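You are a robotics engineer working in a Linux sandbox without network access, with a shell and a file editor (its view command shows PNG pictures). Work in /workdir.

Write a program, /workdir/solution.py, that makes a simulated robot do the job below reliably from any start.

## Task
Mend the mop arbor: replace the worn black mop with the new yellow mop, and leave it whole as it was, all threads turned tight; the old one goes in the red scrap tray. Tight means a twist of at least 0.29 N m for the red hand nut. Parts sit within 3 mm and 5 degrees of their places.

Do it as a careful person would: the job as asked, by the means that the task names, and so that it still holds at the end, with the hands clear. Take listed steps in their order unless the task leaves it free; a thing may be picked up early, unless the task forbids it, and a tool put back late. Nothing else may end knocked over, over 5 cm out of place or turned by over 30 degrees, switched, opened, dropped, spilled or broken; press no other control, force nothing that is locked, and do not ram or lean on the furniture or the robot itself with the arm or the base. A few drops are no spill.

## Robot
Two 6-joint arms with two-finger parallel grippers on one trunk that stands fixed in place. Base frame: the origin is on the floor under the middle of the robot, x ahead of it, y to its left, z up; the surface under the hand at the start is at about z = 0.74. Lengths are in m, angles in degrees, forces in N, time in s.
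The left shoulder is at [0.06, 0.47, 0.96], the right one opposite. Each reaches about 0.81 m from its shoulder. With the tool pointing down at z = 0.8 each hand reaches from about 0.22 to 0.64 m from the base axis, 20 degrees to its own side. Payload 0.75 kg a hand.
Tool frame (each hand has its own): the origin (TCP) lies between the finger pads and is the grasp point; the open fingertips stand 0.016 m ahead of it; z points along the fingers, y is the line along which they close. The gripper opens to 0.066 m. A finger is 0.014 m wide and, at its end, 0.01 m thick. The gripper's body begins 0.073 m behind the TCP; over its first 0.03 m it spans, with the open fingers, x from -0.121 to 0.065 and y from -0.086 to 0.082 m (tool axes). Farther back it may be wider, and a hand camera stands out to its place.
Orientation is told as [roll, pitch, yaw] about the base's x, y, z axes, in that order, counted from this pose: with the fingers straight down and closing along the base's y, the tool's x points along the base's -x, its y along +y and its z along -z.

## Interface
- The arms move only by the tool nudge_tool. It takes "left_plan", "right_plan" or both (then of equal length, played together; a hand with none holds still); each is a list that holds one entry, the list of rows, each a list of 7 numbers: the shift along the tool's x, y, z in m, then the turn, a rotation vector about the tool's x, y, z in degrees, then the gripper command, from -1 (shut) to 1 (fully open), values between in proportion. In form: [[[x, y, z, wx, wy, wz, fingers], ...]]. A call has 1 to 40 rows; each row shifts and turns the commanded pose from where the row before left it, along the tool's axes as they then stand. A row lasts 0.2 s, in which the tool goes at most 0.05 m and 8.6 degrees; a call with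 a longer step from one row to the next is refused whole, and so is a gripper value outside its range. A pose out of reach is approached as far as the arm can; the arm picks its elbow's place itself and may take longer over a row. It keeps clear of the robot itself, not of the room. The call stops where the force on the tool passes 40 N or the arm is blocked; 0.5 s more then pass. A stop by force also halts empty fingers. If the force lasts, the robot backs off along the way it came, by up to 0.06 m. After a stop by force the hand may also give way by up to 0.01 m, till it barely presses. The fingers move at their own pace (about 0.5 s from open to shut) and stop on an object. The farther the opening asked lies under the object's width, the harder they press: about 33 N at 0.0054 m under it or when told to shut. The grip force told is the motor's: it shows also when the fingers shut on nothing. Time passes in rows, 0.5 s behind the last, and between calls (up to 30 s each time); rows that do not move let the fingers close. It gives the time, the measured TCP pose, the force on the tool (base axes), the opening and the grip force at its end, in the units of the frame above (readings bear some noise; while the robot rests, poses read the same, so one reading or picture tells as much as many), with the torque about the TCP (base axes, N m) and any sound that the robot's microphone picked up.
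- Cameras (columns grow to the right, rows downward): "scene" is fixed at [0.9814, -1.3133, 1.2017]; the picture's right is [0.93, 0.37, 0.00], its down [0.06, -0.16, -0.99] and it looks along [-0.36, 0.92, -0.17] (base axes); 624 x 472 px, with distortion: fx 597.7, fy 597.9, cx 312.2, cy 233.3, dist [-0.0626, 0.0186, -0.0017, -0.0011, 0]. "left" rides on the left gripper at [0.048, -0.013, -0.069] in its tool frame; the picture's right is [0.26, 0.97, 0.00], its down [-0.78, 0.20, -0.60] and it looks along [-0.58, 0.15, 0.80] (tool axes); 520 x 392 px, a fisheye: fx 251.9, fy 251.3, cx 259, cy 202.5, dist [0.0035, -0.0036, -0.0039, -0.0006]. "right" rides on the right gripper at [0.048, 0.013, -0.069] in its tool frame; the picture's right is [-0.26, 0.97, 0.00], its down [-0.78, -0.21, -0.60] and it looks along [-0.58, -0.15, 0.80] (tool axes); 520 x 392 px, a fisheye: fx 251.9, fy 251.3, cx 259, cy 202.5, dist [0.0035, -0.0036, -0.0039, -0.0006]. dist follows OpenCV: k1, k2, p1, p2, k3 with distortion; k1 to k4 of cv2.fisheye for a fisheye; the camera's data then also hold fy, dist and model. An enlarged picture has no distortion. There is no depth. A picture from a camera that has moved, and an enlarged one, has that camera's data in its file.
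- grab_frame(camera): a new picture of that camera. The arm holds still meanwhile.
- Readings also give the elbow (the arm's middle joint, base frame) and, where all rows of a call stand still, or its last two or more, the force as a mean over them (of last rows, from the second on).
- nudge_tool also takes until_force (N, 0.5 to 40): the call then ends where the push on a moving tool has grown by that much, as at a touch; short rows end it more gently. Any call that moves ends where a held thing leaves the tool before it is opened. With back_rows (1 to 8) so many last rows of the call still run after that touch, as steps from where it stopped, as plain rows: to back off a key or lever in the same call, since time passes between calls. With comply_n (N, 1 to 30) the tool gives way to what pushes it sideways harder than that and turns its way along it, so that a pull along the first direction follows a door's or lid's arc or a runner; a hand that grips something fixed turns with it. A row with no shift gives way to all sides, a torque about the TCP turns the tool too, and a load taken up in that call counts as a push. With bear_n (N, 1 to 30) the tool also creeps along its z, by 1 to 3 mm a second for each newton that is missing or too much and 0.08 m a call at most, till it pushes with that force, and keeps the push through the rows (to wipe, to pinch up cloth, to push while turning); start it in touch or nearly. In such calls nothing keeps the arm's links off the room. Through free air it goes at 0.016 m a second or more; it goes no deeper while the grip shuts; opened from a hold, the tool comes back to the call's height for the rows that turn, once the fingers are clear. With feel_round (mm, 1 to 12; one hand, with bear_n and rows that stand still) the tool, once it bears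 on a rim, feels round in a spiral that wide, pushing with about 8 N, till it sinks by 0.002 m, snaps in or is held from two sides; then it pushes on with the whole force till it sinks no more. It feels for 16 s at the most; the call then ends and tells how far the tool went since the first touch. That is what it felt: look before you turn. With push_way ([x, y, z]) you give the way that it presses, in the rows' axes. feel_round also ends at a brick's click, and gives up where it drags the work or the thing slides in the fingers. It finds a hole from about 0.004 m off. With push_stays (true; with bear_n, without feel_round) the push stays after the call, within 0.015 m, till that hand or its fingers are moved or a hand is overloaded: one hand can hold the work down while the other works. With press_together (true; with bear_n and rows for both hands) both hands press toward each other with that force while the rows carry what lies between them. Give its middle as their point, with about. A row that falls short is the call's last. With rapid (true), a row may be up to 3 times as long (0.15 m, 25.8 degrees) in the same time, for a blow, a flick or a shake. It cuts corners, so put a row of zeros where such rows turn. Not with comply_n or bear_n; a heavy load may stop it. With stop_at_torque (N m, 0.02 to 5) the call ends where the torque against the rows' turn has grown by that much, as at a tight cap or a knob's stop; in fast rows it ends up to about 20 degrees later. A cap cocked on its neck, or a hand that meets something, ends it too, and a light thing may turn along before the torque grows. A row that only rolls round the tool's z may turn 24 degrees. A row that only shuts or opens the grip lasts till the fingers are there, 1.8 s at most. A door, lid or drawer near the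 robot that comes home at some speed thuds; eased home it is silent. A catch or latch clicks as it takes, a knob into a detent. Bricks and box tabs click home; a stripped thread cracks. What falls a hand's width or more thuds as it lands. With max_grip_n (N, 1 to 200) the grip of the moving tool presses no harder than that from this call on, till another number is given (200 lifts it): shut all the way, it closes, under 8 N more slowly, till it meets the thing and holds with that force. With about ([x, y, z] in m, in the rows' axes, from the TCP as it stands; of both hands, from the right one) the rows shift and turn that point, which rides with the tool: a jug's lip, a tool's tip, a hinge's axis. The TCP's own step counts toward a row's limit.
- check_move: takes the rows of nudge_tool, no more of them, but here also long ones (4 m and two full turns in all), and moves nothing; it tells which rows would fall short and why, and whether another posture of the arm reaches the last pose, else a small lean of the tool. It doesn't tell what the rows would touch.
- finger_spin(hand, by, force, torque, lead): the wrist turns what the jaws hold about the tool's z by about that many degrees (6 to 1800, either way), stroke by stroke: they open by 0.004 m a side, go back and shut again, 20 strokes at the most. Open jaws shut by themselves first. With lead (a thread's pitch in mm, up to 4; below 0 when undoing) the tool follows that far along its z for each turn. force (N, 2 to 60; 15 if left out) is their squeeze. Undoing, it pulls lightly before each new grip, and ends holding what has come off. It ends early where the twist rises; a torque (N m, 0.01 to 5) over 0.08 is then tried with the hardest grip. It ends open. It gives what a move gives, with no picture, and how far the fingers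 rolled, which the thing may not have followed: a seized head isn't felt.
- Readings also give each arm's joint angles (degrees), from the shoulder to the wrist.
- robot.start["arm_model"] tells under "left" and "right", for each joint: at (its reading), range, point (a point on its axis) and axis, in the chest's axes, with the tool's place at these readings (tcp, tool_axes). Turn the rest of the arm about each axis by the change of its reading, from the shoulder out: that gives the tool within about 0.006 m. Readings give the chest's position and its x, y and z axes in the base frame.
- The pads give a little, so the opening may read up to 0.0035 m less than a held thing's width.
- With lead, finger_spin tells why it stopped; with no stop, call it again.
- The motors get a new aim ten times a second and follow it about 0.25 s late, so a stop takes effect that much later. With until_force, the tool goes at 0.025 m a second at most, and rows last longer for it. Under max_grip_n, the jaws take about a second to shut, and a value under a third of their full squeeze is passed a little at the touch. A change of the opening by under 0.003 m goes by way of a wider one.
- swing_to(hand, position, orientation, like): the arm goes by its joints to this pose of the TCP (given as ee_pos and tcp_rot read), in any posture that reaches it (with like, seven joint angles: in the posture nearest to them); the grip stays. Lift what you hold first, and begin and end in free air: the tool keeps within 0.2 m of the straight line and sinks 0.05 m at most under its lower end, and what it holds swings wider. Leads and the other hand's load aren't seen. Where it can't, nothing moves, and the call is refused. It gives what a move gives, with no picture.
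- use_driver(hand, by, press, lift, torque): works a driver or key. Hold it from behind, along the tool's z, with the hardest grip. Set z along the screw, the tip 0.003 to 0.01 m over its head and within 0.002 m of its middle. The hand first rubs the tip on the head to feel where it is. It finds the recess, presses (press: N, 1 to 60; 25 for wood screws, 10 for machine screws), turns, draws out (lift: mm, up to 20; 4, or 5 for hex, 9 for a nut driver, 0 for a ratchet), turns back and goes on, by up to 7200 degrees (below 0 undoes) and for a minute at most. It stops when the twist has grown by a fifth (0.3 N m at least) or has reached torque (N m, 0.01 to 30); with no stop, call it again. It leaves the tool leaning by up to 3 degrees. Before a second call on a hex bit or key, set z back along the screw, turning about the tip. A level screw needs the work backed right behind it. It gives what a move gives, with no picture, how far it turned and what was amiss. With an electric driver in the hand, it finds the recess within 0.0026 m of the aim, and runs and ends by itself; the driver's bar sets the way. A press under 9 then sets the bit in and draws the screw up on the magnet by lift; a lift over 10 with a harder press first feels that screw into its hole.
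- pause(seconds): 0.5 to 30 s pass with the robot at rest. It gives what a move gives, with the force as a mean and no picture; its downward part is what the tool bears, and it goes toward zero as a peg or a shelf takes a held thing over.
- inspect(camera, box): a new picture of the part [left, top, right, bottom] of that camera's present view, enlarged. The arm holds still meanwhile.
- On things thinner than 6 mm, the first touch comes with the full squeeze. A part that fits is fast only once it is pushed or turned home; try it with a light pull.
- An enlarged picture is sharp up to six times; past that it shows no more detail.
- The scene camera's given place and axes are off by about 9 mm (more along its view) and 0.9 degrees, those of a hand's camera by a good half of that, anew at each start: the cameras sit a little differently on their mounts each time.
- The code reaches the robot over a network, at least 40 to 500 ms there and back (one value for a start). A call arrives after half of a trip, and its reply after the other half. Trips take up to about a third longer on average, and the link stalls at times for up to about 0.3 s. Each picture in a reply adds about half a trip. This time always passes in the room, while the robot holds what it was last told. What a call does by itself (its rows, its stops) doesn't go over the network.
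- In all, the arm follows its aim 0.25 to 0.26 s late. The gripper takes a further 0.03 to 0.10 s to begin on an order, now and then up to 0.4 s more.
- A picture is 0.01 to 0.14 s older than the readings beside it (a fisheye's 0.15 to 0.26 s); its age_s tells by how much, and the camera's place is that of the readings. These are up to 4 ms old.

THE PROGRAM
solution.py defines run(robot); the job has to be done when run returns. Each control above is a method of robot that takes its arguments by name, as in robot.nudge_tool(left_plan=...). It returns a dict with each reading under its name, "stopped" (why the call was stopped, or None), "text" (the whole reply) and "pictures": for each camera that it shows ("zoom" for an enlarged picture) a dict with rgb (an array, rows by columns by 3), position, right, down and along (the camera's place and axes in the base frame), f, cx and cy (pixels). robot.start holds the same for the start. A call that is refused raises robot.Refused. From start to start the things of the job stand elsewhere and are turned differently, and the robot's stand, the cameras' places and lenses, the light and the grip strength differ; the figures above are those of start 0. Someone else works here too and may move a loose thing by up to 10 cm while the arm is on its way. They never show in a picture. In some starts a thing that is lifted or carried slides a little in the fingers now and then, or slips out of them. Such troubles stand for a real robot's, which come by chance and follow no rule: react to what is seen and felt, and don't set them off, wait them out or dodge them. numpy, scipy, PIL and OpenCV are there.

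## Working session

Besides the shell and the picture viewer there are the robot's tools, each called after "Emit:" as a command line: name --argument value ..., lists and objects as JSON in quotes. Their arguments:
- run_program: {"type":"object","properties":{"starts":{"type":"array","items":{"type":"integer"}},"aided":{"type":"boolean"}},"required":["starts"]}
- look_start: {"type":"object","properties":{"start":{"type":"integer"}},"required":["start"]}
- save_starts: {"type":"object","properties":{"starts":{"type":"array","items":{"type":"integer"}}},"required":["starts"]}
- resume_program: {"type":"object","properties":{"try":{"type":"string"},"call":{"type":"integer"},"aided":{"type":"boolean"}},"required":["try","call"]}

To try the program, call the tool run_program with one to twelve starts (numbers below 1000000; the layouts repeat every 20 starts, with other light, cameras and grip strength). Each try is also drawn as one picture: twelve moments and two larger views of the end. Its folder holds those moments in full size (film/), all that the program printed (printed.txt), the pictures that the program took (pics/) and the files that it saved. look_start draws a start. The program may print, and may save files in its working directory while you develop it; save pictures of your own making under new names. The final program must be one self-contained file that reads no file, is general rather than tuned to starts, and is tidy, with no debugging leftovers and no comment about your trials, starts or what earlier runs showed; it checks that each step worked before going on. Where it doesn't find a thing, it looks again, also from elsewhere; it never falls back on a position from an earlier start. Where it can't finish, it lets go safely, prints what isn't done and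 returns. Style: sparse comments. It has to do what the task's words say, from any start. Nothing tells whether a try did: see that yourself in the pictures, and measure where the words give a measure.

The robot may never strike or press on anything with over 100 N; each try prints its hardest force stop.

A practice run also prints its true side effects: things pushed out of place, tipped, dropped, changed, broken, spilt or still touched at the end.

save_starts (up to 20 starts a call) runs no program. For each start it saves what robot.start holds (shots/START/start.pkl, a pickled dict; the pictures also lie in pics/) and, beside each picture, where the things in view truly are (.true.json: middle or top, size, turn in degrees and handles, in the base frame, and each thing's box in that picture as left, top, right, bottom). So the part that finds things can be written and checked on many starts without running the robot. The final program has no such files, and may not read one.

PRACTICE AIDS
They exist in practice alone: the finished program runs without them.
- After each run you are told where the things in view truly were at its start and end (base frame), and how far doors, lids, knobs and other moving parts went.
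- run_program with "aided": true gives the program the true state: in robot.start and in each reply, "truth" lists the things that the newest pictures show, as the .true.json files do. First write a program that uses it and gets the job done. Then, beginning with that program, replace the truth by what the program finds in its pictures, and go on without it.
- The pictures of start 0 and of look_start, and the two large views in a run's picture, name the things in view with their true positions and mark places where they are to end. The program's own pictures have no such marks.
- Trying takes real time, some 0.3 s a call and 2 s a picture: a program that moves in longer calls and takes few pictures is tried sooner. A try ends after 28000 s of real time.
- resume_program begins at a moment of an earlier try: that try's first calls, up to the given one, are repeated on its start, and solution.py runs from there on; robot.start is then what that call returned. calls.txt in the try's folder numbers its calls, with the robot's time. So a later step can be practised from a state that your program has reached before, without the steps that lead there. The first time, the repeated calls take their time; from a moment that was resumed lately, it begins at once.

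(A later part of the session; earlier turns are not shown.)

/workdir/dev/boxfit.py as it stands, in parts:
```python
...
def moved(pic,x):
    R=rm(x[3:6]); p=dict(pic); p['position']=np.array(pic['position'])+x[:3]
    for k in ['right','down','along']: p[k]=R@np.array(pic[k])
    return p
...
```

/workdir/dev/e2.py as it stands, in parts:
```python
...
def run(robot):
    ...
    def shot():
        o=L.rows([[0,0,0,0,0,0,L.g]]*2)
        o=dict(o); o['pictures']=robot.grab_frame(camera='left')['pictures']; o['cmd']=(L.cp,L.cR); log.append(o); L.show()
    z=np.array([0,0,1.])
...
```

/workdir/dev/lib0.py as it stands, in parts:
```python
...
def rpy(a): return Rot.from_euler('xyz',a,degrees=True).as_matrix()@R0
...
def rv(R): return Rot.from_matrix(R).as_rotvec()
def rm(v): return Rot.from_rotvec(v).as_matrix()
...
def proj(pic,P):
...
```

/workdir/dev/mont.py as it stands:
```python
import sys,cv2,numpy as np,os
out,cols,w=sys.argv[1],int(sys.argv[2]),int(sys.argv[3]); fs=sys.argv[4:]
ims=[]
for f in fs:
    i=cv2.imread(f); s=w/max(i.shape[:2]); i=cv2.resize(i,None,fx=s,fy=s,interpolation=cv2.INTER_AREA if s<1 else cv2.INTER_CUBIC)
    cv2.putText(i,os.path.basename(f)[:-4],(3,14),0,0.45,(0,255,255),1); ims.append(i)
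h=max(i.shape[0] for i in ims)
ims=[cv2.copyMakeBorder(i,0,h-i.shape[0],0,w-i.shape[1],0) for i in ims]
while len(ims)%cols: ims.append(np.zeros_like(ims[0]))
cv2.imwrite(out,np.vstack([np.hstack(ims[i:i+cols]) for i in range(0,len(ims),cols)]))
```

Emit:
run_program --starts '[8,0,3]' --aided true

```text
start 8: the program ran to its end; ended at 139 s after 127 calls; force stops 0; side effects: none; picture: runs/005_start8/film.png
truly, at the start (base frame, m): brown arbor mop middle [0.347, 0.126, 0.781], turned -45.0 degrees; new yellow mop middle [0.304, 0.347, 0.751], turned 31.0 degrees; blue arbor mop middle [0.347, 0.126, 0.825], turned -45.0 degrees; white arbor mop middle [0.347, 0.126, 0.847], turned -45.0 degrees; steel clamp flange middle [0.347, 0.126, 0.864], turned -45.0 degrees; brass collar middle [0.347, 0.126, 0.876], turned -45.0 degrees; red hand nut middle [0.347, 0.126, 0.891], turned -45.0 degrees; worn black mop middle [0.347, 0.126, 0.803], turned -45.0 degrees; red scrap tray top [0.587, 0.084, 0.744], turned -45.0 degrees; red scrap tray middle [0.587, 0.084, 0.755], turned -45.0 degrees
truly, at the end (base frame, m): brown arbor mop middle [0.347, 0.126, 0.781], turned -45.0 degrees; new yellow mop middle [0.304, 0.347, 0.751], turned 31.0 degrees; blue arbor mop middle [0.347, 0.126, 0.825], turned -45.0 degrees; white arbor mop middle [0.347, 0.126, 0.847], turned -45.0 degrees; steel clamp flange middle [0.347, 0.126, 0.864], turned -45.0 degrees; brass collar middle [0.347, 0.126, 0.876], turned -45.0 degrees; red hand nut middle [0.347, 0.126, 0.891], turned -45.0 degrees; worn black mop middle [0.347, 0.126, 0.803], turned -45.0 degrees; red scrap tray top [0.587, 0.084, 0.744], turned -45.0 degrees; leaflet middle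 [0.654, 0.458, 0.873], turned -43.0 degrees; red scrap tray middle [0.587, 0.084, 0.755], turned -45.0 degrees
6.9 p [0.3061 0.3446 0.9024] err [ 2.1 -2.4  2.4] rerr [-0.4 -0.6  0.2] F [ 1.8 -0.6  2.2] M [0.06, 0.12, 0.12] gap 0.0658 q [ 26.9  -7.1   0.  130.1   0.1  56.3 -63. ] None
 t 100.2 p [0.3077 0.3445 0.8538] err [ 3.7 -2.5  3.8] rerr [-0.4 -0.7 -0.1] F [ 2.6 -1.3  2.1] M [0.0, 0.07, -0.11] gap 0.0658 q [  26.8   -0.4    0.   134.     0.    45.6 -103.4] None
 t 103.6 p [0.3073 0.3445 0.8533] err [ 3.3 -2.5  3.3] rerr [-0.6 -0.6 -0.5] F [ 3.6 -1.6  2. ] M [0.03, 0.07, -0.08] gap 0.0658 q [ 26.8  -0.4   0.  134.1   0.3  45.4 -63.9] None
 t 107.5 p [0.3062 0.3453 0.8525] err [ 2.2 -1.7  2.5] rerr [-0.3 -0.4 -0.3] F [ 0.2 -0.2  0.7] M [-0.02, 0.05, -0.07] gap 0.0658 q [ 26.8  -0.2   0.  134.2   0.1  45.6 -13.7] None
 t 111.1 p [0.3073 0.346  0.8512] err [ 3.3 -1.   1.2] rerr [-0.2 -0.   0.3] F [ 5.5 -2.9 -1.4] M [0.03, 0.11, 0.02] gap 0.0658 q [ 32.2  -5.9   0.  143.3 -15.3  30.8  44.9] None
 t 113.8 p [0.3026 0.3493 0.9452] err [-1.4  2.3 -4.8] rerr [0.2 0.8 0.7] F [-0.1  0.6 -5.7] M [-0.03, -0.12, 0.1] gap 0.0658 q [ 32.2 -19.6   0.  134.   -9.6  54.1  37.6] None
 t 117.0 p [0.4477 0.2991 0.9798] err [-2.3 -0.9 -0.2] rerr [-0.1  0.2 -0.4] F [-10.5   4.4  -2.7] M [0.02, -0.13, -0.08] gap 0.0658 q [20.7 19.   0.  80.2  6.6 88.7 39.6] None
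 t 119.8 p [0.452  0.2965 0.9041] err [ 2.  -3.5  4.1] rerr [-0.4 -0.7 -0.7] F [ 1.5 -1.3  3.3] M [0.06, 0.05, -0.12] gap 0.0658 q [19.8 21.6  0.  91.1  9.2 71.8 55.8] None
 t 122.4 p [0.4685 0.2411 0.881 ] err [-1.5  1.1  1. ] rerr [-0.2  0.4 -0. ] F [-7.3  4.8 -0.3] M [-0.01, 0.13, -0.07] gap 0.0658 q [29.1 27.8  0.  85.1  0.4 67.4 78.9] None
 t 126.7 p [0.4707 0.2411 0.9905] err [ 0.7  1.1 -9.5] rerr [0.6 1.5 0.7] F [-2.8  2.5 -4.4] M [-0.03, -0.11, 0.05] gap 0.0658 q [29.1 24.   0.  69.7  0.2 87.9  9.7] None
 t 129.5 p [0.5106 0.1479 1.0006] err [-9.4 27.9  0.6] rerr [0.1 0.2 2.5] F [-8.9  6.7 -2.6] M [-0.05, -0.11, 0.12] gap 0.0658 q [ 35.5  52.2   0.   17.6   0.1 110.5   8. ] None
 t 132.0 p [0.5431 0.1294 0.9106] err [-6.9 29.4 -9.4] rerr [0.7 1.  2.5] F [ 14.7 -11.3   1.2] M [0.02, 0.14, -0.11] gap 0.0658 q [35.6 47.4  0.  44.8 -1.3 79.2  8.2] None
 t 134.9 p [0.5206 0.1293 0.9714] err [ 20.6  29.3 -78.6] rerr [ -5.6 -10.3   2.3] F [-8.2  6.4 -1.2] M [-0.03, -0.09, -0.09] gap 0.0658 q [ 36.6  55.6   0.   16.8  -0.3 106.    8.7] None
 t 138.8 p [0.348  0.3267 1.0201] err [  -2.    26.7 -129.9] rerr [ -6.  -10.4   1.6] F [ 6.2 -4.3  2.1] M [0.07, -0.04, -0.1] gap 0.0658 q [ 26.  -14.1   0.  113.7   0.7  68.6  27.4] None

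start 0: the program ran to its end; ended at 166 s after 127 calls; force stops 0; side effects: none; picture: runs/005_start0/film.png
truly, at the start (base frame, m): brown arbor mop middle [0.347, 0.126, 0.781], turned -45.0 degrees; new yellow mop middle [0.302, 0.445, 0.751], turned -168.0 degrees; blue arbor mop middle [0.347, 0.126, 0.825], turned -45.0 degrees; white arbor mop middle [0.347, 0.126, 0.847], turned -45.0 degrees; steel clamp flange middle [0.347, 0.126, 0.864], turned -45.0 degrees; brass collar middle [0.347, 0.126, 0.876], turned -45.0 degrees; red hand nut middle [0.347, 0.126, 0.891], turned -45.0 degrees; worn black mop middle [0.347, 0.126, 0.803], turned -45.0 degrees; red scrap tray top [0.587, 0.084, 0.744], turned -45.0 degrees; red scrap tray middle [0.587, 0.084, 0.755], turned -45.0 degrees
truly, at the end (base frame, m): brown arbor mop middle [0.347, 0.126, 0.781], turned -45.0 degrees; new yellow mop middle [0.302, 0.445, 0.751], turned -168.0 degrees; blue arbor mop middle [0.347, 0.126, 0.825], turned -45.0 degrees; white arbor mop middle [0.347, 0.126, 0.847], turned -45.0 degrees; steel clamp flange middle [0.347, 0.126, 0.864], turned -45.0 degrees; brass collar middle [0.347, 0.126, 0.876], turned -45.0 degrees; red hand nut middle [0.347, 0.126, 0.891], turned -45.0 degrees; worn black mop middle [0.347, 0.126, 0.803], turned -45.0 degrees; red scrap tray top [0.587, 0.084, 0.744], turned -45.0 degrees; leaflet middle [0.642, 0.47, 0.873], turned -41.0 degrees; red scrap tray middle [0.587, 0.084, 0.755], turned -45.0 degrees
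one
 t 114.7 p [0.3038 0.4416 0.9017] err [ 1.8 -3.4  1.7] rerr [-0.7 -0.7  0. ] F [ 1.5 -1.6  1.8] M [0.07, 0.07, 0.02] gap 0.0657 q [  6.2 -12.8   0.  136.    0.7  56.1 -84.3] None
 t 118.7 p [0.3049 0.4415 0.8526] err [ 2.9 -3.5  2.6] rerr [-0.7 -0.6  0.2] F [1.6 0.2 1.6] M [0.1, 0.12, 0.04] gap 0.0657 q [   6.2   -5.3    0.   140.2    0.8   44.3 -124.3] None
 t 122.7 p [0.3041 0.4416 0.8514] err [ 2.1 -3.4  1.4] rerr [-0.7 -0.5 -0.7] F [ 2.4 -0.7  1.6] M [0.04, 0.08, -0.15] gap 0.0657 q [  6.2  -5.1   0.  140.3   0.9  44.3 -85.2] None
 t 127.2 p [0.3038 0.4419 0.8512] err [ 1.8 -3.1  1.2] rerr [-0.5 -0.5 -0.3] F [ 2.  -0.7  1.7] M [-0.07, 0.01, -0.06] gap 0.0657 q [  6.1  -5.    0.  140.4   0.7  44.2 -34.7] None
 t 131.4 p [0.3037 0.4429 0.8498] err [ 1.7 -2.1 -0.2] rerr [-0.6 -0.   0. ] F [ 5.   0.2 -2. ] M [0.01, 0.15, 0.0] gap 0.0657 q [  7.4 -12.5   0.  150.5  -3.   27.2   9.9] None
 t 134.7 p [0.2993 0.4433 0.9462] err [-2.7 -1.7 -3.8] rerr [-0.5  0.6 -0.1] F [ 0.4 -1.2 -4.6] M [0.03, -0.11, 0.06] gap 0.0657 q [  7.5 -27.5   0.  139.9  -1.6  53.4   8.2] None
 t 138.7 p [0.4497 0.3015 0.9808] err [-0.3  1.5  0.8] rerr [ 0.1  0.  -0.1] F [-7.9  4.2 -1.1] M [0.02, -0.13, -0.08] gap 0.0657 q [20.4 19.1  0.  79.9  6.4 88.9 39.6] None
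 t 142.2 p [0.4513 0.2958 0.9052] err [ 1.3 -4.2  5.2] rerr [-0.5 -0.4 -0.4] F [ 0.6 -0.7  2. ] M [-0.04, 0.06, -0.12] gap 0.0657 q [19.9 21.7  0.  90.9  9.3 72.3 56.2] None
 t 145.3 p [0.4705 0.2401 0.8808] err [0.5 0.1 0.8] rerr [-0.2  0.3  0.3] F [-6.6  4.3  0.8] M [0.01, 0.15, -0.1] gap 0.0657 q [29.1 28.2  0.  84.5  0.3 67.5 79.2] None
 t 150.4 p [0.4696 0.241  0.9915] err [-0.4  1.  -8.5] rerr [0.4 1.1 0.3] F [-1.1  0.3 -4.1] M [0.05, -0.14, 0.09] gap 0.0657 q [29.2 23.5  0.  70.3  0.2 87.4  9.4] None
 t 154.0 p [0.5117 0.147  1.0007] err [-8.3 27.   0.7] rerr [0.  0.2 2.6] F [-2.9  2.3  1.7] M [-0.12, -0.08, 0.06] gap 0.0657 q [ 35.5  54.5   0.   12.9   0.1 112.7   8.1] None
 t 157.2 p [0.5421 0.127  0.9071] err [ -7.9  27.  -12.9] rerr [0.7 1.  2.1] F [ 16.4 -10.2   0.5] M [0.01, 0.06, -0.03] gap 0.0657 q [35.9 47.6  0.  45.  -1.4 78.7  8.1] None
 t 160.6 p [0.5211 0.1283 0.9653] err [ 21.1  28.3 -84.7] rerr [ -5.6 -10.1   2. ] F [ 8.2 -3.9  1. ] M [0.06, 0.15, -0.08] gap 0.0657 q [ 36.6  55.5   0.   18.2  -0.2 104.9   8.5] None
 t 165.2 p [0.3484 0.328  1.0222] err [  -1.6   28.  -127.8] rerr [ -6.1 -10.6   1.4] F [ 6.3 -3.3  1.7] M [0.13, 0.06, -0.08] gap 0.0657 q [ 25.8 -14.3   0.  113.6   0.8  68.6  27. ] None

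start 3: the program ran to its end; ended at 130 s after 127 calls; force stops 0; side effects: none; picture: runs/005_start3/film.png
truly, at the start (base frame, m): brown arbor mop middle [0.347, 0.176, 0.781], turned -45.0 degrees; new yellow mop middle [0.316, 0.401, 0.751], turned 146.0 degrees; blue arbor mop middle [0.347, 0.176, 0.825], turned -45.0 degrees; white arbor mop middle [0.347, 0.176, 0.847], turned -45.0 degrees; steel clamp flange middle [0.347, 0.176, 0.864], turned -45.0 degrees; brass collar middle [0.347, 0.176, 0.876], turned -45.0 degrees; red hand nut middle [0.347, 0.176, 0.891], turned -45.0 degrees; worn black mop middle [0.347, 0.176, 0.803], turned -45.0 degrees; red scrap tray top [0.587, 0.134, 0.744], turned -45.0 degrees; leaflet middle [0.667, 0.497, 0.873], turned -45.0 degrees
truly, at the end (base frame, m): brown arbor mop middle [0.347, 0.176, 0.781], turned -45.0 degrees; new yellow mop middle [0.316, 0.401, 0.751], turned 146.0 degrees; blue arbor mop middle [0.347, 0.176, 0.825], turned -45.0 degrees; white arbor mop middle [0.347, 0.176, 0.847], turned -45.0 degrees; steel clamp flange middle [0.347, 0.176, 0.864], turned -45.0 degrees; brass collar middle [0.347, 0.176, 0.876], turned -45.0 degrees; red hand nut middle [0.347, 0.176, 0.891], turned -45.0 degrees; worn black mop middle [0.347, 0.176, 0.803], turned -45.0 degrees; red scrap tray top [0.587, 0.134, 0.744], turned -45.0 degrees; leaflet middle [0.667, 0.497, 0.873], turned -45.0 degrees; red scrap tray middle [0.587, 0.134, 0.755], turned -45.0 degrees
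7] None
 t 90.2 p [0.3181 0.4002 0.9024] err [ 2.1 -0.8  2.4] rerr [-0.2 -0.7  0.2] F [-0.2  0.   3. ] M [0.08, 0.13, 0.08] gap 0.0659 q [ 15.1  -8.7   0.  131.7  -0.1  56.3 -74.6] None
 t 93.3 p [0.3198 0.3998 0.8541] err [ 3.8 -1.2  4.1] rerr [-0.2 -0.9  0.2] F [-0.9 -0.6  1. ] M [-0.01, -0.16, 0.1] gap 0.0659 q [  15.1   -1.9    0.   135.8   -0.1   45.1 -114.7] None
 t 96.5 p [0.3195 0.3997 0.8531] err [ 3.5 -1.3  3.1] rerr [-0.3 -0.8 -0.6] F [ 3.3 -0.3  1.9] M [0.03, 0.1, -0.1] gap 0.0659 q [ 15.1  -1.7   0.  135.9   0.1  45.1 -75.6] None
 t 100.0 p [0.3189 0.4004 0.8522] err [ 2.9 -0.6  2.2] rerr [-0.2 -0.7 -0.3] F [1.  0.6 1.2] M [-0.02, 0.02, -0.11] gap 0.0659 q [ 15.1  -1.6   0.  135.9  -0.1  45.1 -25.2] None
 t 103.5 p [0.3196 0.4011 0.8513] err [3.6 0.1 1.3] rerr [-0.3 -0.3  0. ] F [ 5.4  0.  -2.5] M [-0.08, -0.06, -0.02] gap 0.0659 q [ 18.2  -8.4   0.  145.9  -9.6  28.1  26.1] None
 t 106.0 p [0.3143 0.4028 0.9458] err [-1.7  1.8 -4.2] rerr [-0.   0.4  0.3] F [ 0.5  0.5 -5.7] M [0.0, -0.17, 0.05] gap 0.0659 q [ 18.3 -22.5   0.  136.3  -5.8  52.5  21.5] None
 t 109.1 p [0.4496 0.3022 0.9803] err [-0.4  2.2  0.3] rerr [ 0.2 -0.  -0.1] F [-9.4  4.1 -2.7] M [-0.02, -0.2, -0.04] gap 0.0659 q [20.4 19.   0.  80.1  6.3 88.6 39.6] None
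 t 111.7 p [0.4534 0.2981 0.9058] err [ 3.4 -1.9  5.8] rerr [-0.1 -0.6 -0.7] F [ 1.5 -0.2  3.7] M [0.11, 0.08, -0.18] gap 0.0659 q [19.7 21.8  0.  90.5  8.9 72.5 55.9] None
 t 114.0 p [0.4702 0.2425 0.8806] err [0.2 2.5 0.6] rerr [ 0.   0.  -0.1] F [-9.4  5.9 -0.2] M [0.0, 0.16, -0.08] gap 0.0659 q [29.  27.8  0.  85.2  0.1 67.  78.8] None
 t 118.1 p [0.4709 0.2427 0.9914] err [ 0.9  2.7 -8.6] rerr [0.9 1.1 0.8] F [-1.4  1.5 -4.3] M [-0.14, -0.06, 0.1] gap 0.0659 q [29.1 23.7  0.  70.1 -0.3 87.6  9.9] None
 t 121.1 p [0.5113 0.1469 1.0006] err [-8.7 26.9  0.6] rerr [0.4 0.  2.6] F [-4.8  4.2  0.1] M [-0.07, -0.08, 0.03] gap 0.0659 q [ 35.7  53.9   0.   14.2  -0.3 112.1   8.1] None
 t 123.6 p [0.5423 0.1283 0.9074] err [ -7.7  28.3 -12.6] rerr [0.9 0.8 2.1] F [ 17.7 -12.7   0.7] M [0.03, 0.14, -0.02] gap 0.0659 q [35.9 47.4  0.  45.4 -1.7 78.5  8.1] None
 t 126.0 p [0.5209 0.1293 0.965 ] err [ 20.9  29.3 -85. ] rerr [ -4.7 -10.    2. ] F [-2.4  1.9 -1. ] M [0.16, 0.05, -0.07] gap 0.0659 q [ 36.8  57.5   0.   14.2  -0.9 107.4   8.6] None
 t 129.9 p [0.3489 0.3276 1.0194] err [  -1.1   27.6 -130.6] rerr [ -5.6 -10.5   1.5] F [ 6.7 -4.   2.9] M [0.11, 0.11, -0.06] gap 0.0659 q [ 26.1 -14.    0.  113.7   0.3  68.4  27.5] None
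```

```bash
cd /workdir; ls runs/005_start8;  python3 dev/mont.py pics/a.png 7 250 runs/005_start8/pics/*_left.png
```

```text
calls.txt
film
film.png
log.pkl
pics
printed.txt
solution.py
```

View /workdir/pics/a.png

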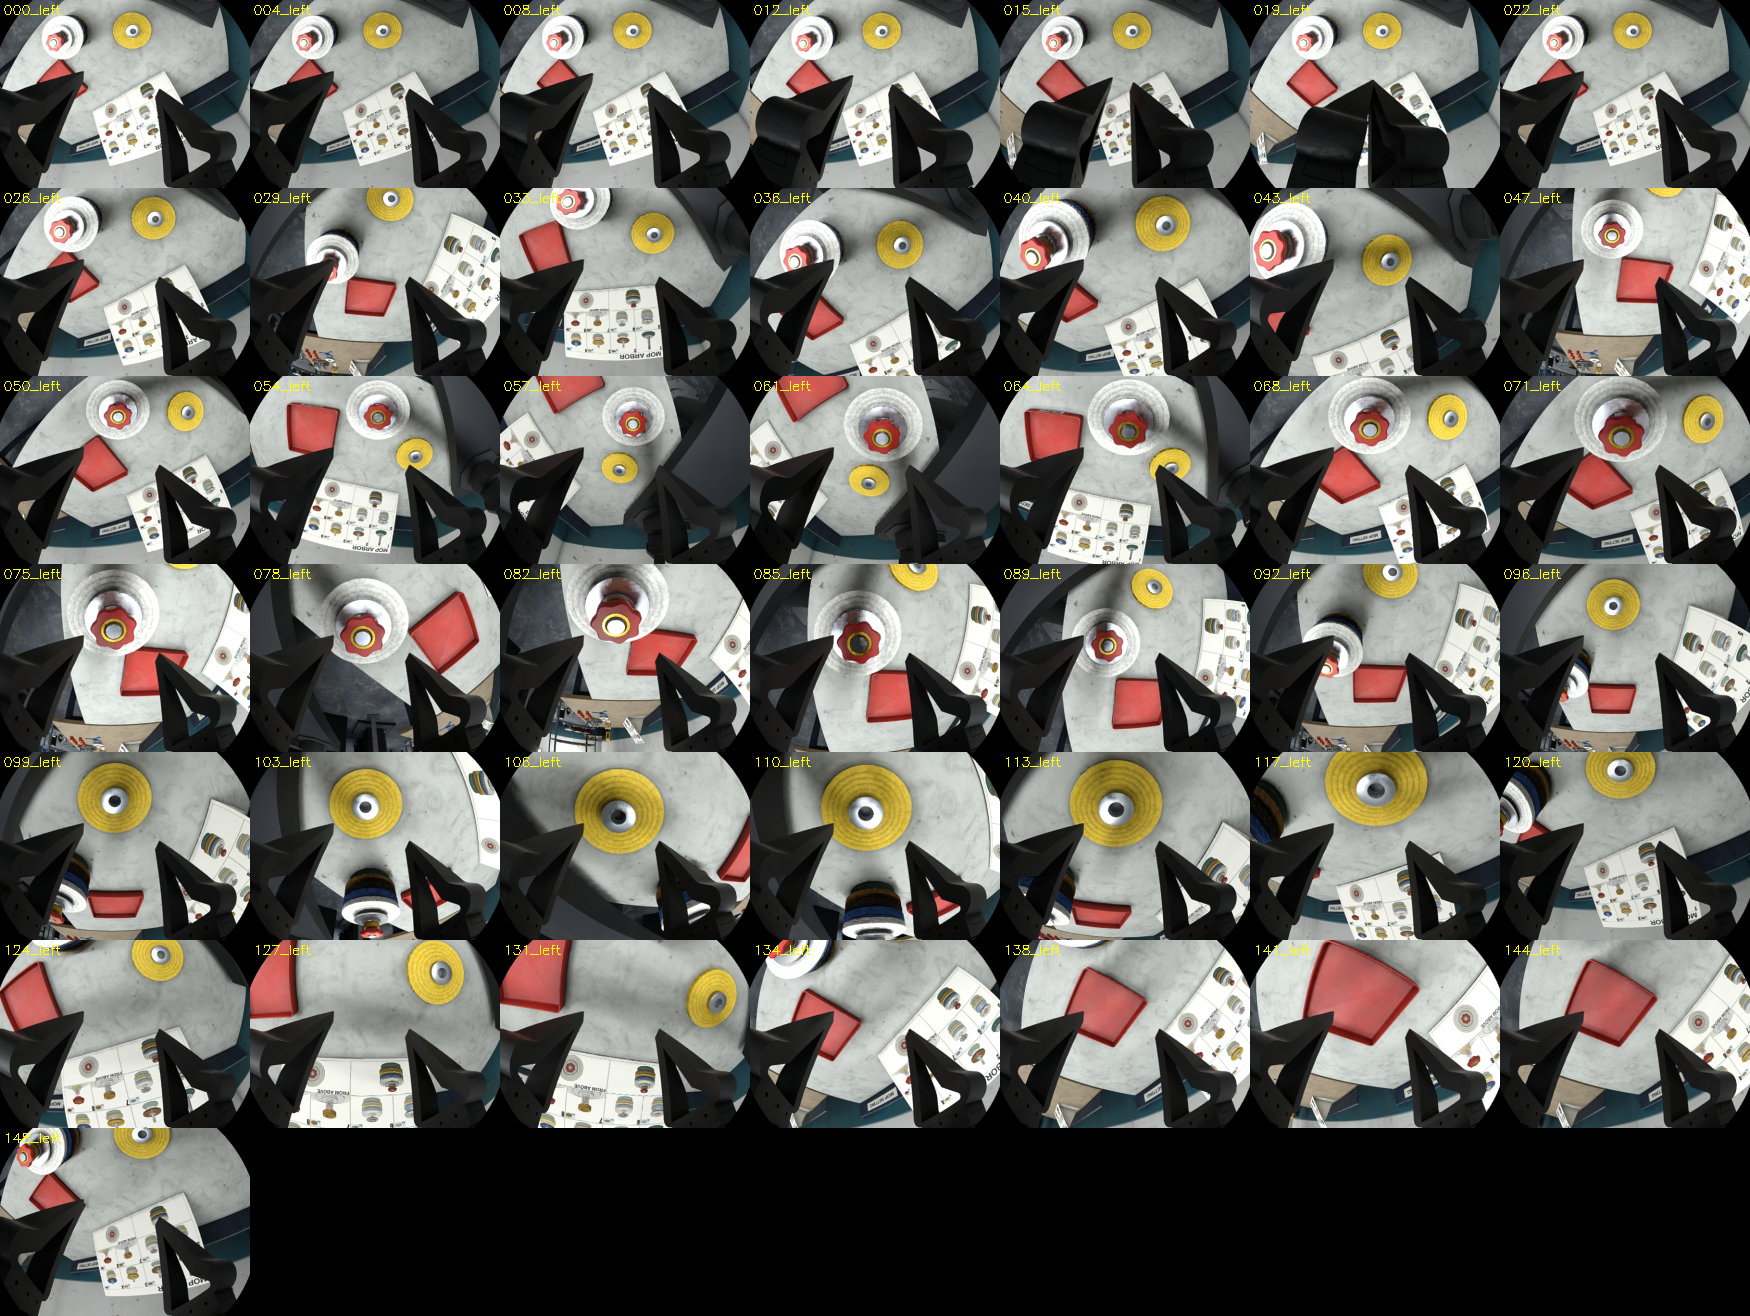

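```bash
cd /workdir/dev; cat > kin.py <<'E'
from lib0 import *
from scipy.optimize import least_squares
def fk(q,P):
    q=np.radians(np.asarray(q,float)); 
    X,Y,Z=np.eye(3)
    p=np.array([0.06,0.47,0.96]); R=rm(-Z*q[0]); ax=[-Z]; pt=[p.copy()]
    ax.append(R@Y); pt.append(p.copy()); R=R@rm(Y*q[1]); p=p+R@[P[0],0,P[1]]
    ax.append(R@Y); pt.append(p.copy()); R=R@rm(Y*(q[3]+P[2])); p=p+R@[P[3],0,0]
    ax.append(-R@X); pt.append(p.copy()); R=R@rm(-X*q[4])
    ax.append(R@Y); pt.append(p.copy()); R=R@rm(Y*(q[5]+P[4])); 
    ax.append(-R@X); pt.append(p.copy()); R=R@rm(-X*q[6]); p=p+R@[P[5],P[6],P[7]]
    return p,R@np.array([[0,0,1],[0,1,0],[-1,0,0.]]),np.array(ax),np.array(pt)
if __name__=='__main__':
  for s in [8,0,3]:
    st,log=pickle.load(open(f'../runs/005_start{s}/log.pkl','rb'))
    def res(P):
        r=[]
        for o in log:
            p,R,_,_=fk(o['left_joint angles'],P); r+=list((p-o['left_ee_pos'])*1000)+list(np.degrees(rv(R.T@rpy(o['left_tcp_rot']))))
        return np.array(r)
    x=least_squares(res,[0.06,0.3,-1.57,0.3,0,0.2,0,0]).x
    print(x,np.degrees(x[[2,4]]),res(x).reshape(-1,6).std(0))
E
python3 kin.py
```

```text
[ 0.0597  0.3    -1.571   0.2998 -0.      0.1997 -0.      0.    ] [-90.0097  -0.0011] [0.2381 0.2397 0.3001 0.0483 0.0488 0.0477]
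[ 0.0598  0.2999 -1.5706  0.2999 -0.      0.1995  0.0001  0.0001] [-89.9864  -0.0001] [0.1806 0.2162 0.2913 0.0512 0.0618 0.0447]
[ 0.0596  0.3001 -1.571   0.2999 -0.0002  0.2     0.      0.0001] [-90.0123  -0.0088] [0.2275 0.2083 0.2016 0.0429 0.0575 0.0445]
```

```bash
cd /workdir/dev; cat > cal1.py <<'E'
from kin import *
import json,sys
PK=[0.05955,0.3,-np.pi/2,0.3,0,0.1997,0,0]
def moved(pic,dp,w,about=None):
    R=rm(w); p=dict(pic); c=np.array(pic['position']); about=c if about is None else about
    p['position']=about+R@(c-about)+dp
    for k in ['right','down','along']: p[k]=R@np.array(pic[k])
    return p
def ring(pic,c,r,zt,zb,n=90):
    a=np.arange(n)*2*np.pi/n; d=np.stack([np.cos(a),np.sin(a),0*a],1)
    P=np.array([c[0],c[1],0])+r*d
    face=((pic['position']-P)*d).sum(1)>0
    P[:,2]=np.where(face,zb,zt)
    u=proj(pic,P); t=proj(pic,P+1e-4*np.cross([0,0,1.],d))-u
    nn=np.stack([t[:,1],-t[:,0]],1); nn/=np.linalg.norm(nn,axis=1,keepdims=True)
    o=proj(pic,P+1e-4*d)-u; nn*=np.sign((nn*o).sum(1))[:,None]
    return P,u,nn,face
def samp(im,u):
    return cv2.remap(im,u[...,0].astype(np.float32),u[...,1].astype(np.float32),cv2.INTER_CUBIC,borderMode=cv2.BORDER_CONSTANT)
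def edges(im,ok,u,nn,w):
    s=np.arange(-w-1,w+1.01,0.25); U=u[:,None]+s[None,:,None]*nn[:,None]
    v=samp(im,U); v=v.reshape(len(u),len(s),-1); m=samp(ok,U).min(1)>0.9
    g=np.linalg.norm(v[:,4:]-v[:,:-4],axis=2); s=s[2:-2]
    k=g[:,2:-2].argmax(1)+2; i=np.arange(len(u))
    a,b,c=g[i,k-2],g[i,k],g[i,k+2]
    off=s[k]+0.5*0.5*(a-c)/np.minimum(a-2*b+c,-1e-6)
    m&=(k>2)&(k<len(s)-3)
    return u+off[:,None]*nn,b*m
def prep(pic):
    rgb=pic['rgb']; lab=cv2.cvtColor(rgb.astype(np.float32)/255,cv2.COLOR_RGB2Lab)
    dark=(cv2.blur(rgb,(3,3)).max(2)<45).astype(np.uint8)
    n,l,st,_=cv2.connectedComponentsWithStats(dark)
    big=np.isin(l,[i for i in range(1,n) if st[i,4]>3000])
    ok=1-cv2.dilate(big.astype(np.uint8),np.ones((5,5))).astype(np.float32)
    return cv2.GaussianBlur(lab,(0,0),0.6),ok
def coarse(im,ok,u,nn,w):
    gx=cv2.Sobel(im,-1,1,0); gy=cv2.Sobel(im,-1,0,1)
    s=np.arange(-w,w+1.); S=np.stack(np.meshgrid(s,s),-1).reshape(-1,2)
    U=u[None]+S[:,None]
    g=np.linalg.norm(samp(gx,U)*nn[None,:,:1]+samp(gy,U)*nn[None,:,1:],axis=2)*samp(ok,U)
    sc=np.minimum(g,60).mean(1); k=sc.argmax(); return S[k],sc[k]
def load(s,run='005'):
    st,log=pickle.load(open(f'../runs/{run}_start{s}/log.pkl','rb'))
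    T={t['name']:t for t in st['truth'] if 'centre' in t}
    return log,np.array(T['red hand nut']['centre'][:2]),np.array(T['new yellow mop']['centre'][:2])
def circles(A,Y,G):
    return [(Y,0.07+G[0],0.752+G[1],0.74),(Y,0.025+G[2],0.762+G[3],0.752+G[1]),(A,0.07+G[0],0.848+G[1],0.836),(A,0.015+G[4],0.9+G[5],0.9+G[5]),(A,0.04+G[6],0.862+G[7],0.858)]
def corrected(o,x):
    pic=o['pictures']['left']; q=np.array(o['left_joint angles']); p,R,ax,pt=fk(q,PK)
    g=np.array([0,0,-1.]); 
    m=[(0.79,(pt[1]+pt[2])/2,1),(0.32,pt[2]*.6+pt[4]*.4,2),(0.41,pt[2]*.2+pt[4]*.8,3),(0.115,pt[4]*.8+p*.2,4),(0.6,pt[4]*.45+p*.55,5)]
    tau=np.array([sum(mm*9.81*np.cross(c-pt[j],g)@ax[j] for mm,c,k in m if k>=j) for j in range(6)])
    dq=np.radians(x[:6]+np.r_[0,x[12]*tau[1],x[13]*tau[2],x[14]*tau[3],x[15]*tau[4],0])
    q2=q.copy(); q2[[0,1,3,4,5,6]]+=np.degrees(dq); p2,R2,_,_=fk(q2,PK)
    c=moved(pic,R@x[6:9]/1000,R@np.radians(x[9:12]))
    return moved(c,p2-p,rv(R2@R.T),p),tau,(p2-p,rv(R2@R.T))
if __name__=='__main__':
  for s in [8,0,3]:
    log,A,Y=load(s); log=log[5:]
    ims=[prep(o['pictures']['left']) for o in log]
    x=np.zeros(16+8)
    for it,w in enumerate([30,8,4,2.5,2]):
        obs=[]
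        for i,o in enumerate(log):
            pic=corrected(o,x)[0]
            for k,c in enumerate(circles(A,Y,x[16:]/1000)):
                if it<2 and k not in (0,3): continue
                P,u,nn,f=ring(pic,*c)
                if (samp(ims[i][1],u[None])>0.5).mean()<0.4 or np.linalg.norm(u[0]-u[45])<14: continue
                if it<2:
                    sh,sc=coarse(*ims[i],u,nn,w if it==0 else 12); u=u+sh
                    if sc<25: continue
                e,st=edges(*ims[i],u,nn,min(w,3)); m=st>4
                obs.append((i,k,m,e[m],nn[m]))
        def res(x,split=False):
            pics=[corrected(o,x)[0] for o in log]; C=circles(A,Y,x[16:]/1000); r=[]
            for i,k,m,e,nn in obs: r.append(((ring(pics[i],*C[k])[1][m]-e)*nn).sum(1))
            if split: return r
            return np.concatenate(r+[x[:6]/3,x[6:9]/3,x[9:12],x[12:16],x[16:]*(10 if it<3 else 1)])
        x=least_squares(res,x,loss='cauchy',f_scale=[4,2,1,.5,.5][it],max_nfev=12).x
        r=res(x); print(s,it,len(obs),np.median(abs(r)).round(2),x.round(2))
    R=res(x,True); print([(o[0],o[1],round(float(np.median(abs(r))),1)) for o,r in zip(obs,R) if len(r) and np.median(abs(r))>0.6])
    for o in log[7:22:4]: _,tau,(dp,w)=corrected(o,x); print(tau.round(2),(dp*1000).round(1),np.degrees(w).round(2))
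    pickle.dump(x,open(f'x{s}.pkl','wb'))
E
time python3 cal1.py
```

```text
8 0 52 0.33 [ 1.43  1.64 -0.54 -4.62  0.03 -0.81  7.5   0.29 -5.27 -0.44 -0.22  0.1  -0.12  0.02 -1.15 -0.93  0.06 -0.66  0.   -0.   -1.07 -0.03  0.    0.  ]
8 1 54 0.29 [ 1.54  2.05 -0.69 -4.74  0.21 -0.45  7.31  1.51 -4.96 -0.2  -0.18  0.21 -0.2   0.01 -1.55 -0.67  0.09 -1.74 -0.    0.   -1.14  1.    0.    0.  ]
8 2 137 0.36 [ 1.49  2.14 -0.87 -4.72  0.11 -0.46  7.04  1.54 -6.75 -0.23 -0.13  0.33 -0.15  0.07 -1.85 -1.06 -0.19 -0.14 -0.7  -0.01 -1.16  0.54 -0.62  0.83]
8 3 137 0.33 [ 1.5   2.19 -0.91 -4.73  0.14 -0.48  7.15  1.55 -7.01 -0.22 -0.16  0.3  -0.15  0.07 -1.8  -1.07 -0.13 -0.19 -0.63 -0.05 -1.12  0.45 -0.63  1.01]
8 4 137 0.31 [ 1.5   2.19 -0.92 -4.74  0.15 -0.44  7.19  1.59 -7.03 -0.21 -0.16  0.35 -0.15  0.06 -1.78 -1.07 -0.09 -0.25 -0.54 -0.18 -1.11  0.43 -0.61  0.96]
[(2, 3, 1.2), (2, 4, 0.7), (4, 3, 0.6), (4, 4, 0.9), (5, 4, 0.7), (6, 3, 0.9), (6, 4, 1.1), (11, 4, 0.7), (20, 4, 0.7), (23, 3, 1.0), (26, 1, 0.9), (28, 1, 0.6), (32, 3, 1.1), (32, 4, 0.7), (36, 3, 1.3), (36, 4, 0.6)]
[ 0.    6.11  3.43  0.   -0.   -0.  ] [ 6.   0.1 -5.6] [ 3.57 -3.18 -1.62]
[ 0.    6.14  3.42  0.    0.01 -0.  ] [ 5.6  0.3 -5.7] [ 3.54 -3.18 -2.6 ]
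[0.   6.19 3.35 0.   0.   0.  ] [ 5.2  0.3 -5.7] [ 3.47 -3.11 -3.07]
[ 0.    7.37  3.14  0.   -0.3   0.  ] [ 2.8  0.5 -4.5] [ 3.54 -2.96 -1.51]
0 0 49 0.69 [ 0.3  -1.57  0.67  0.36 -0.71  2.03  3.66 -0.14 -0.44 -0.62  0.78 -0.37  0.21 -0.05 -0.2   1.53 -0.47  0.69  0.   -0.   -1.16 -0.41  0.    0.  ]
0 1 49 0.29 [-0.08 -0.61  0.43  0.74 -0.62  1.45  2.78  1.59 -0.8  -0.45  0.91 -0.33  0.08 -0.04  0.79  0.5  -0.8   0.03  0.    0.   -1.1  -2.26  0.    0.  ]
0 2 126 0.35 [-0.12 -0.57  0.56  0.82 -0.62  2.09  3.26  2.04 -0.63 -0.49  0.83  0.3   0.04 -0.07  0.94  0.46 -0.61 -0.   -0.86  0.02 -1.05 -1.18 -0.63 -0.02]
0 3 125 0.31 [-0.12 -0.58  0.62  0.83 -0.61  1.98  3.32  2.   -0.4  -0.48  0.82  0.2   0.04 -0.09  1.08  0.54 -0.38 -0.69 -0.82 -0.59 -1.   -1.5  -0.55 -1.07]
0 4 125 0.3 [-0.12 -0.59  0.63  0.83 -0.61  1.98  3.37  2.   -0.5  -0.48  0.82  0.2   0.05 -0.09  1.03  0.53 -0.32 -0.78 -0.73 -0.65 -0.98 -1.53 -0.54 -1.02]
[(5, 4, 0.8), (6, 1, 1.1), (6, 4, 0.7), (20, 4, 0.7), (21, 1, 0.6), (23, 1, 0.8), (23, 3, 1.2), (23, 4, 0.7), (24, 0, 0.6), (24, 1, 0.9), (25, 1, 1.2), (25, 4, 1.2), (26, 0, 0.8), (26, 1, 0.8), (27, 0, 1.2), (27, 1, 1.2), (28, 0, 0.9), (28, 1, 0.7), (32, 4, 0.8), (36, 4, 0.9)]
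[ 0.    6.1   3.43  0.   -0.   -0.  ] [-1.  -1.8  0.8] [-1.01  0.24  2.04]
[0.   6.16 3.41 0.   0.   0.  ] [-1.  -1.7  0.9] [-1.    0.26  2.23]
[0.   6.19 3.35 0.   0.   0.  ] [-1.  -1.7  0.8] [-0.98  0.25  2.31]
[ 0.    7.38  3.14  0.   -0.29 -0.  ] [-0.3 -2.  -0.4] [-0.52 -0.44  1.86]
3 0 52 0.74 [-0.58  0.34 -0.71 -0.07  1.53 -1.49  9.46 -4.51 -5.81 -0.54 -0.43 -1.32  0.1   0.01 -0.24  0.44 -0.16 -0.14 -0.    0.   -1.03  3.11  0.    0.  ]
3 1 53 0.42 [-0.82  1.38 -0.58  0.2   1.53 -2.21  9.11 -1.71 -3.26 -0.07 -0.35 -1.9  -0.26 -0.   -1.66  0.17  0.72 -4.48 -0.   -0.   -1.01  1.57  0.    0.  ]
3 2 134 0.47 [-0.78  1.6  -1.14  0.14  1.43 16.58 10.48 17.62 -5.57 -0.03 -0.37 17.12 -0.17  0.15 -2.22 -0.43 -0.09 -1.5  -0.81 -1.86 -1.1  -0.12 -0.66  0.08]
3 3 134 0.43 [-0.75  1.7  -1.29  0.08  1.39 23.14  9.43 24.38 -6.28  0.01 -0.37 23.73 -0.14  0.19 -2.54 -0.55 -0.31 -1.29 -0.82 -2.17 -1.08 -1.19 -0.71 -0.47]
3 4 134 0.41 [-0.74  1.69 -1.3   0.07  1.39 25.05  9.05 26.28 -6.53  0.01 -0.38 25.65 -0.13  0.19 -2.55 -0.58 -0.32 -1.18 -0.79 -2.04 -1.06 -1.2  -0.72 -0.27]
[(0, 0, 1.0), (0, 1, 0.8), (0, 2, 0.6), (0, 3, 0.8), (0, 4, 0.9), (1, 1, 0.6), (3, 1, 0.8), (4, 0, 0.6), (5, 1, 0.8), (5, 4, 0.7), (6, 0, 0.9), (6, 1, 0.7), (18, 0, 0.8), (18, 1, 0.7), (19, 0, 0.9), (19, 1, 0.8), (19, 2, 0.6), (19, 3, 0.7), (19, 4, 0.7), (21, 0, 0.8), (22, 0, 0.8), (23, 0, 0.8), (23, 2, 0.9), (23, 3, 0.9), (23, 4, 1.0), (24, 0, 1.0), (25, 0, 0.9), (25, 2, 1.2), (25, 4, 0.7), (26, 0, 1.0), (26, 1, 1.4), (27, 0, 1.3), (27, 1, 1.0), (28, 0, 1.2), (28, 1, 1.2), (28, 4, 0.6), (32, 2, 1.0), (32, 4, 1.1), (36, 0, 0.8), (36, 1, 1.3), (36, 2, 0.8), (36, 3, 0.8), (36, 4, 0.8)]
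[ 0.    5.45  3.43  0.01 -0.01 -0.  ] [ 2.8  4.5 -3.5] [ 1.57  0.47 25.8 ]
[0.   5.46 3.39 0.01 0.01 0.  ] [ 2.6  4.7 -3.6] [ 1.07  0.96 25.82]
[0.   5.53 3.31 0.01 0.01 0.  ] [ 2.5  4.8 -3.6] [ 1.08  0.98 25.82]
[ 0.    6.66  3.15  0.02 -0.29 -0.  ] [ 2.3  5.1 -0.8] [ 8.17 -7.28 23.33]
real	6m51.314s
user	7m7.641s
sys	0m1.603s
```

```bash
cd /workdir/dev; cat > lag.py <<'E'
from kin import *
PK=[0.05955,0.3,-np.pi/2,0.3,0,0.1997,0,0]
for s in [8,0,3]:
    st,log=pickle.load(open(f'../runs/005_start{s}/log.pkl','rb'))
    prev=None; D=[];S=[];T=[]
    for o in log[5:-4]:
        q=np.array(o['left_joint angles']); p,R,ax,pt=fk(q,PK); J=np.vstack([np.cross(ax,p-pt).T,ax.T])
        e=np.r_[o['cmd'][0]-o['left_ee_pos'],rv(o['cmd'][1]@rpy(o['left_tcp_rot']).T)]
        d=np.degrees(np.linalg.solve(J,e)); tau=J.T@np.r_[o['left_mean force'],o['left_moment']]
        if prev is not None:
            m=(q-prev)[[0,1,3,4,5,6]]; D.append(d); S.append(m); T.append(tau)
            if s==8 and len(D)<16: print(m.round(0),d.round(2),tau.round(2))
        prev=q
    D,S,T=map(np.array,(D,S,T))
    for j in range(6):
        a=D[S[:,j]>3,j]; b=D[S[:,j]<-3,j]
        print(s,j,'up %.2f+-%.2f down %.2f+-%.2f'%(a.mean(),a.std(),b.mean(),b.std()),'tau fit',np.polyfit(np.radians(D[:,j]),T[:,j],1).round(2))
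E
python3 lag.py
```

```text
[  4.   6.   8.  -0. -15.   4.] [ 0.29  0.16  0.69 -0.03 -0.43  0.1 ] [-0.29 -1.26 -1.44 -0.16 -0.16 -0.12]
[  0.   0.   0.  -0.  -0. -44.] [ 0.09  0.17  0.18  0.07  0.16 -0.52] [-0.21 -0.75 -1.61  0.01 -0.68  0.09]
[ 0.  0.  0.  0.  0. 74.] [0.06 0.06 0.12 0.12 0.07 0.46] [-0.11 -0.54 -1.18 -0.04 -0.44 -0.07]
[ -4.   8.   0.   9.   3. -35.] [-0.4   0.42 -0.3   0.07  0.32 -0.4 ] [0.36 0.04 1.66 0.01 1.01 0.07]
[  4.  -4.  13.  -9. -20.   5.] [ 0.35 -0.74  0.47  0.11 -0.07  0.42] [-0.24 -0.07 -2.9  -0.19 -1.8  -0.11]
[ -5.  11. -13.  10.  21.  11.] [-0.2   0.21 -0.31  0.21  0.09  0.38] [ 0.6   0.65  3.08 -0.18  1.58 -0.09]
[ 14.   4. -25. -10.   2. -51.] [ 0.16  0.18 -0.34  0.3  -0.04 -0.52] [-0.11  1.27  3.74  0.04  2.41  0.09]
[ 0.  0. -0.  0.  0. 49.] [ 0.1  -0.01 -0.16  0.34 -0.07  0.42] [-0.05  0.6   2.03 -0.02  1.43 -0.12]
[ 0.  0. -0.  0. -0. 50.] [ 0.11 -0.13  0.12  0.2  -0.02  0.32] [-0.06 -0.26 -0.28 -0.04 -0.02 -0.08]
[ 0.  0. -0.  0.  0. 50.] [ 0.1  -0.17  0.2   0.24 -0.24  0.12] [-0.17  0.6   2.04 -0.09  1.46 -0.02]
[  0.   0.  12.   0. -13.   0.] [ 0.08  0.12  0.84  0.23 -0.36  0.14] [-0.11 -1.55 -1.44 -0.11 -0.27 -0.12]
[  0.   0.   1.   0.  -0. -50.] [ 0.04 -0.02  0.23  0.16  0.06 -0.29] [-0.01 -1.   -1.44  0.14 -0.6   0.09]
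[  0.   0.   0.  -0.   0. -50.] [ 0.01  0.    0.11  0.31  0.14 -0.64] [-0.13 -0.6  -0.48  0.04 -0.01  0.11]
[ 0.  1.  4.  0. -5. -0.] [-0.01  0.13  0.79  0.27 -0.45 -0.37] [ 0.22 -1.56 -1.49  0.1  -0.29  0.1 ]
[  0.   0.   0.  -0.  -0. -50.] [ 0.   -0.03  0.44  0.31 -0.11 -0.67] [-0.12 -0.82 -0.78  0.12 -0.12  0.14]
8 0 up 0.26+-0.07 down -0.28+-0.10 tau fit [-45.12   0.03]
8 1 up 0.18+-0.19 down -0.74+-0.32 tau fit [-54.92  -0.2 ]
8 2 up 0.61+-0.17 down -0.13+-0.30 tau fit [-252.82    1.03]
8 3 up -0.01+-0.17 down -0.10+-0.31 tau fit [ 1.57 -0.01]
8 4 up -0.08+-0.28 down -0.19+-0.18 tau fit [-58.05   0.06]
8 5 up 0.38+-0.17 down -0.40+-0.21 tau fit [-11.54   0.  ]
0 0 up 0.17+-0.23 down -0.32+-0.05 tau fit [-40.82  -0.04]
0 1 up 0.14+-0.22 down -0.48+-0.32 tau fit [-37.91  -0.14]
0 2 up 0.41+-0.32 down -0.06+-0.39 tau fit [-114.96    0.16]
0 3 up 0.05+-0.08 down -0.37+-0.56 tau fit [-3.15  0.01]
0 4 up -0.07+-0.19 down -0.20+-0.23 tau fit [-61.54  -0.07]
0 5 up 0.42+-0.35 down -0.30+-0.30 tau fit [-7.7   0.01]
3 0 up 0.22+-0.20 down -0.36+-0.13 tau fit [-35.37  -0.06]
3 1 up 0.33+-0.16 down -0.52+-0.33 tau fit [-51.13   0.03]
3 2 up 0.45+-0.24 down -0.36+-0.24 tau fit [-216.42    0.36]
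3 3 up 0.22+-0.24 down 0.01+-0.40 tau fit [ 1.95 -0.04]
3 4 up 0.12+-0.24 down -0.10+-0.19 tau fit [65.04  0.11]
3 5 up 0.27+-0.26 down -0.41+-0.25 tau fit [-9.38 -0.01]
```

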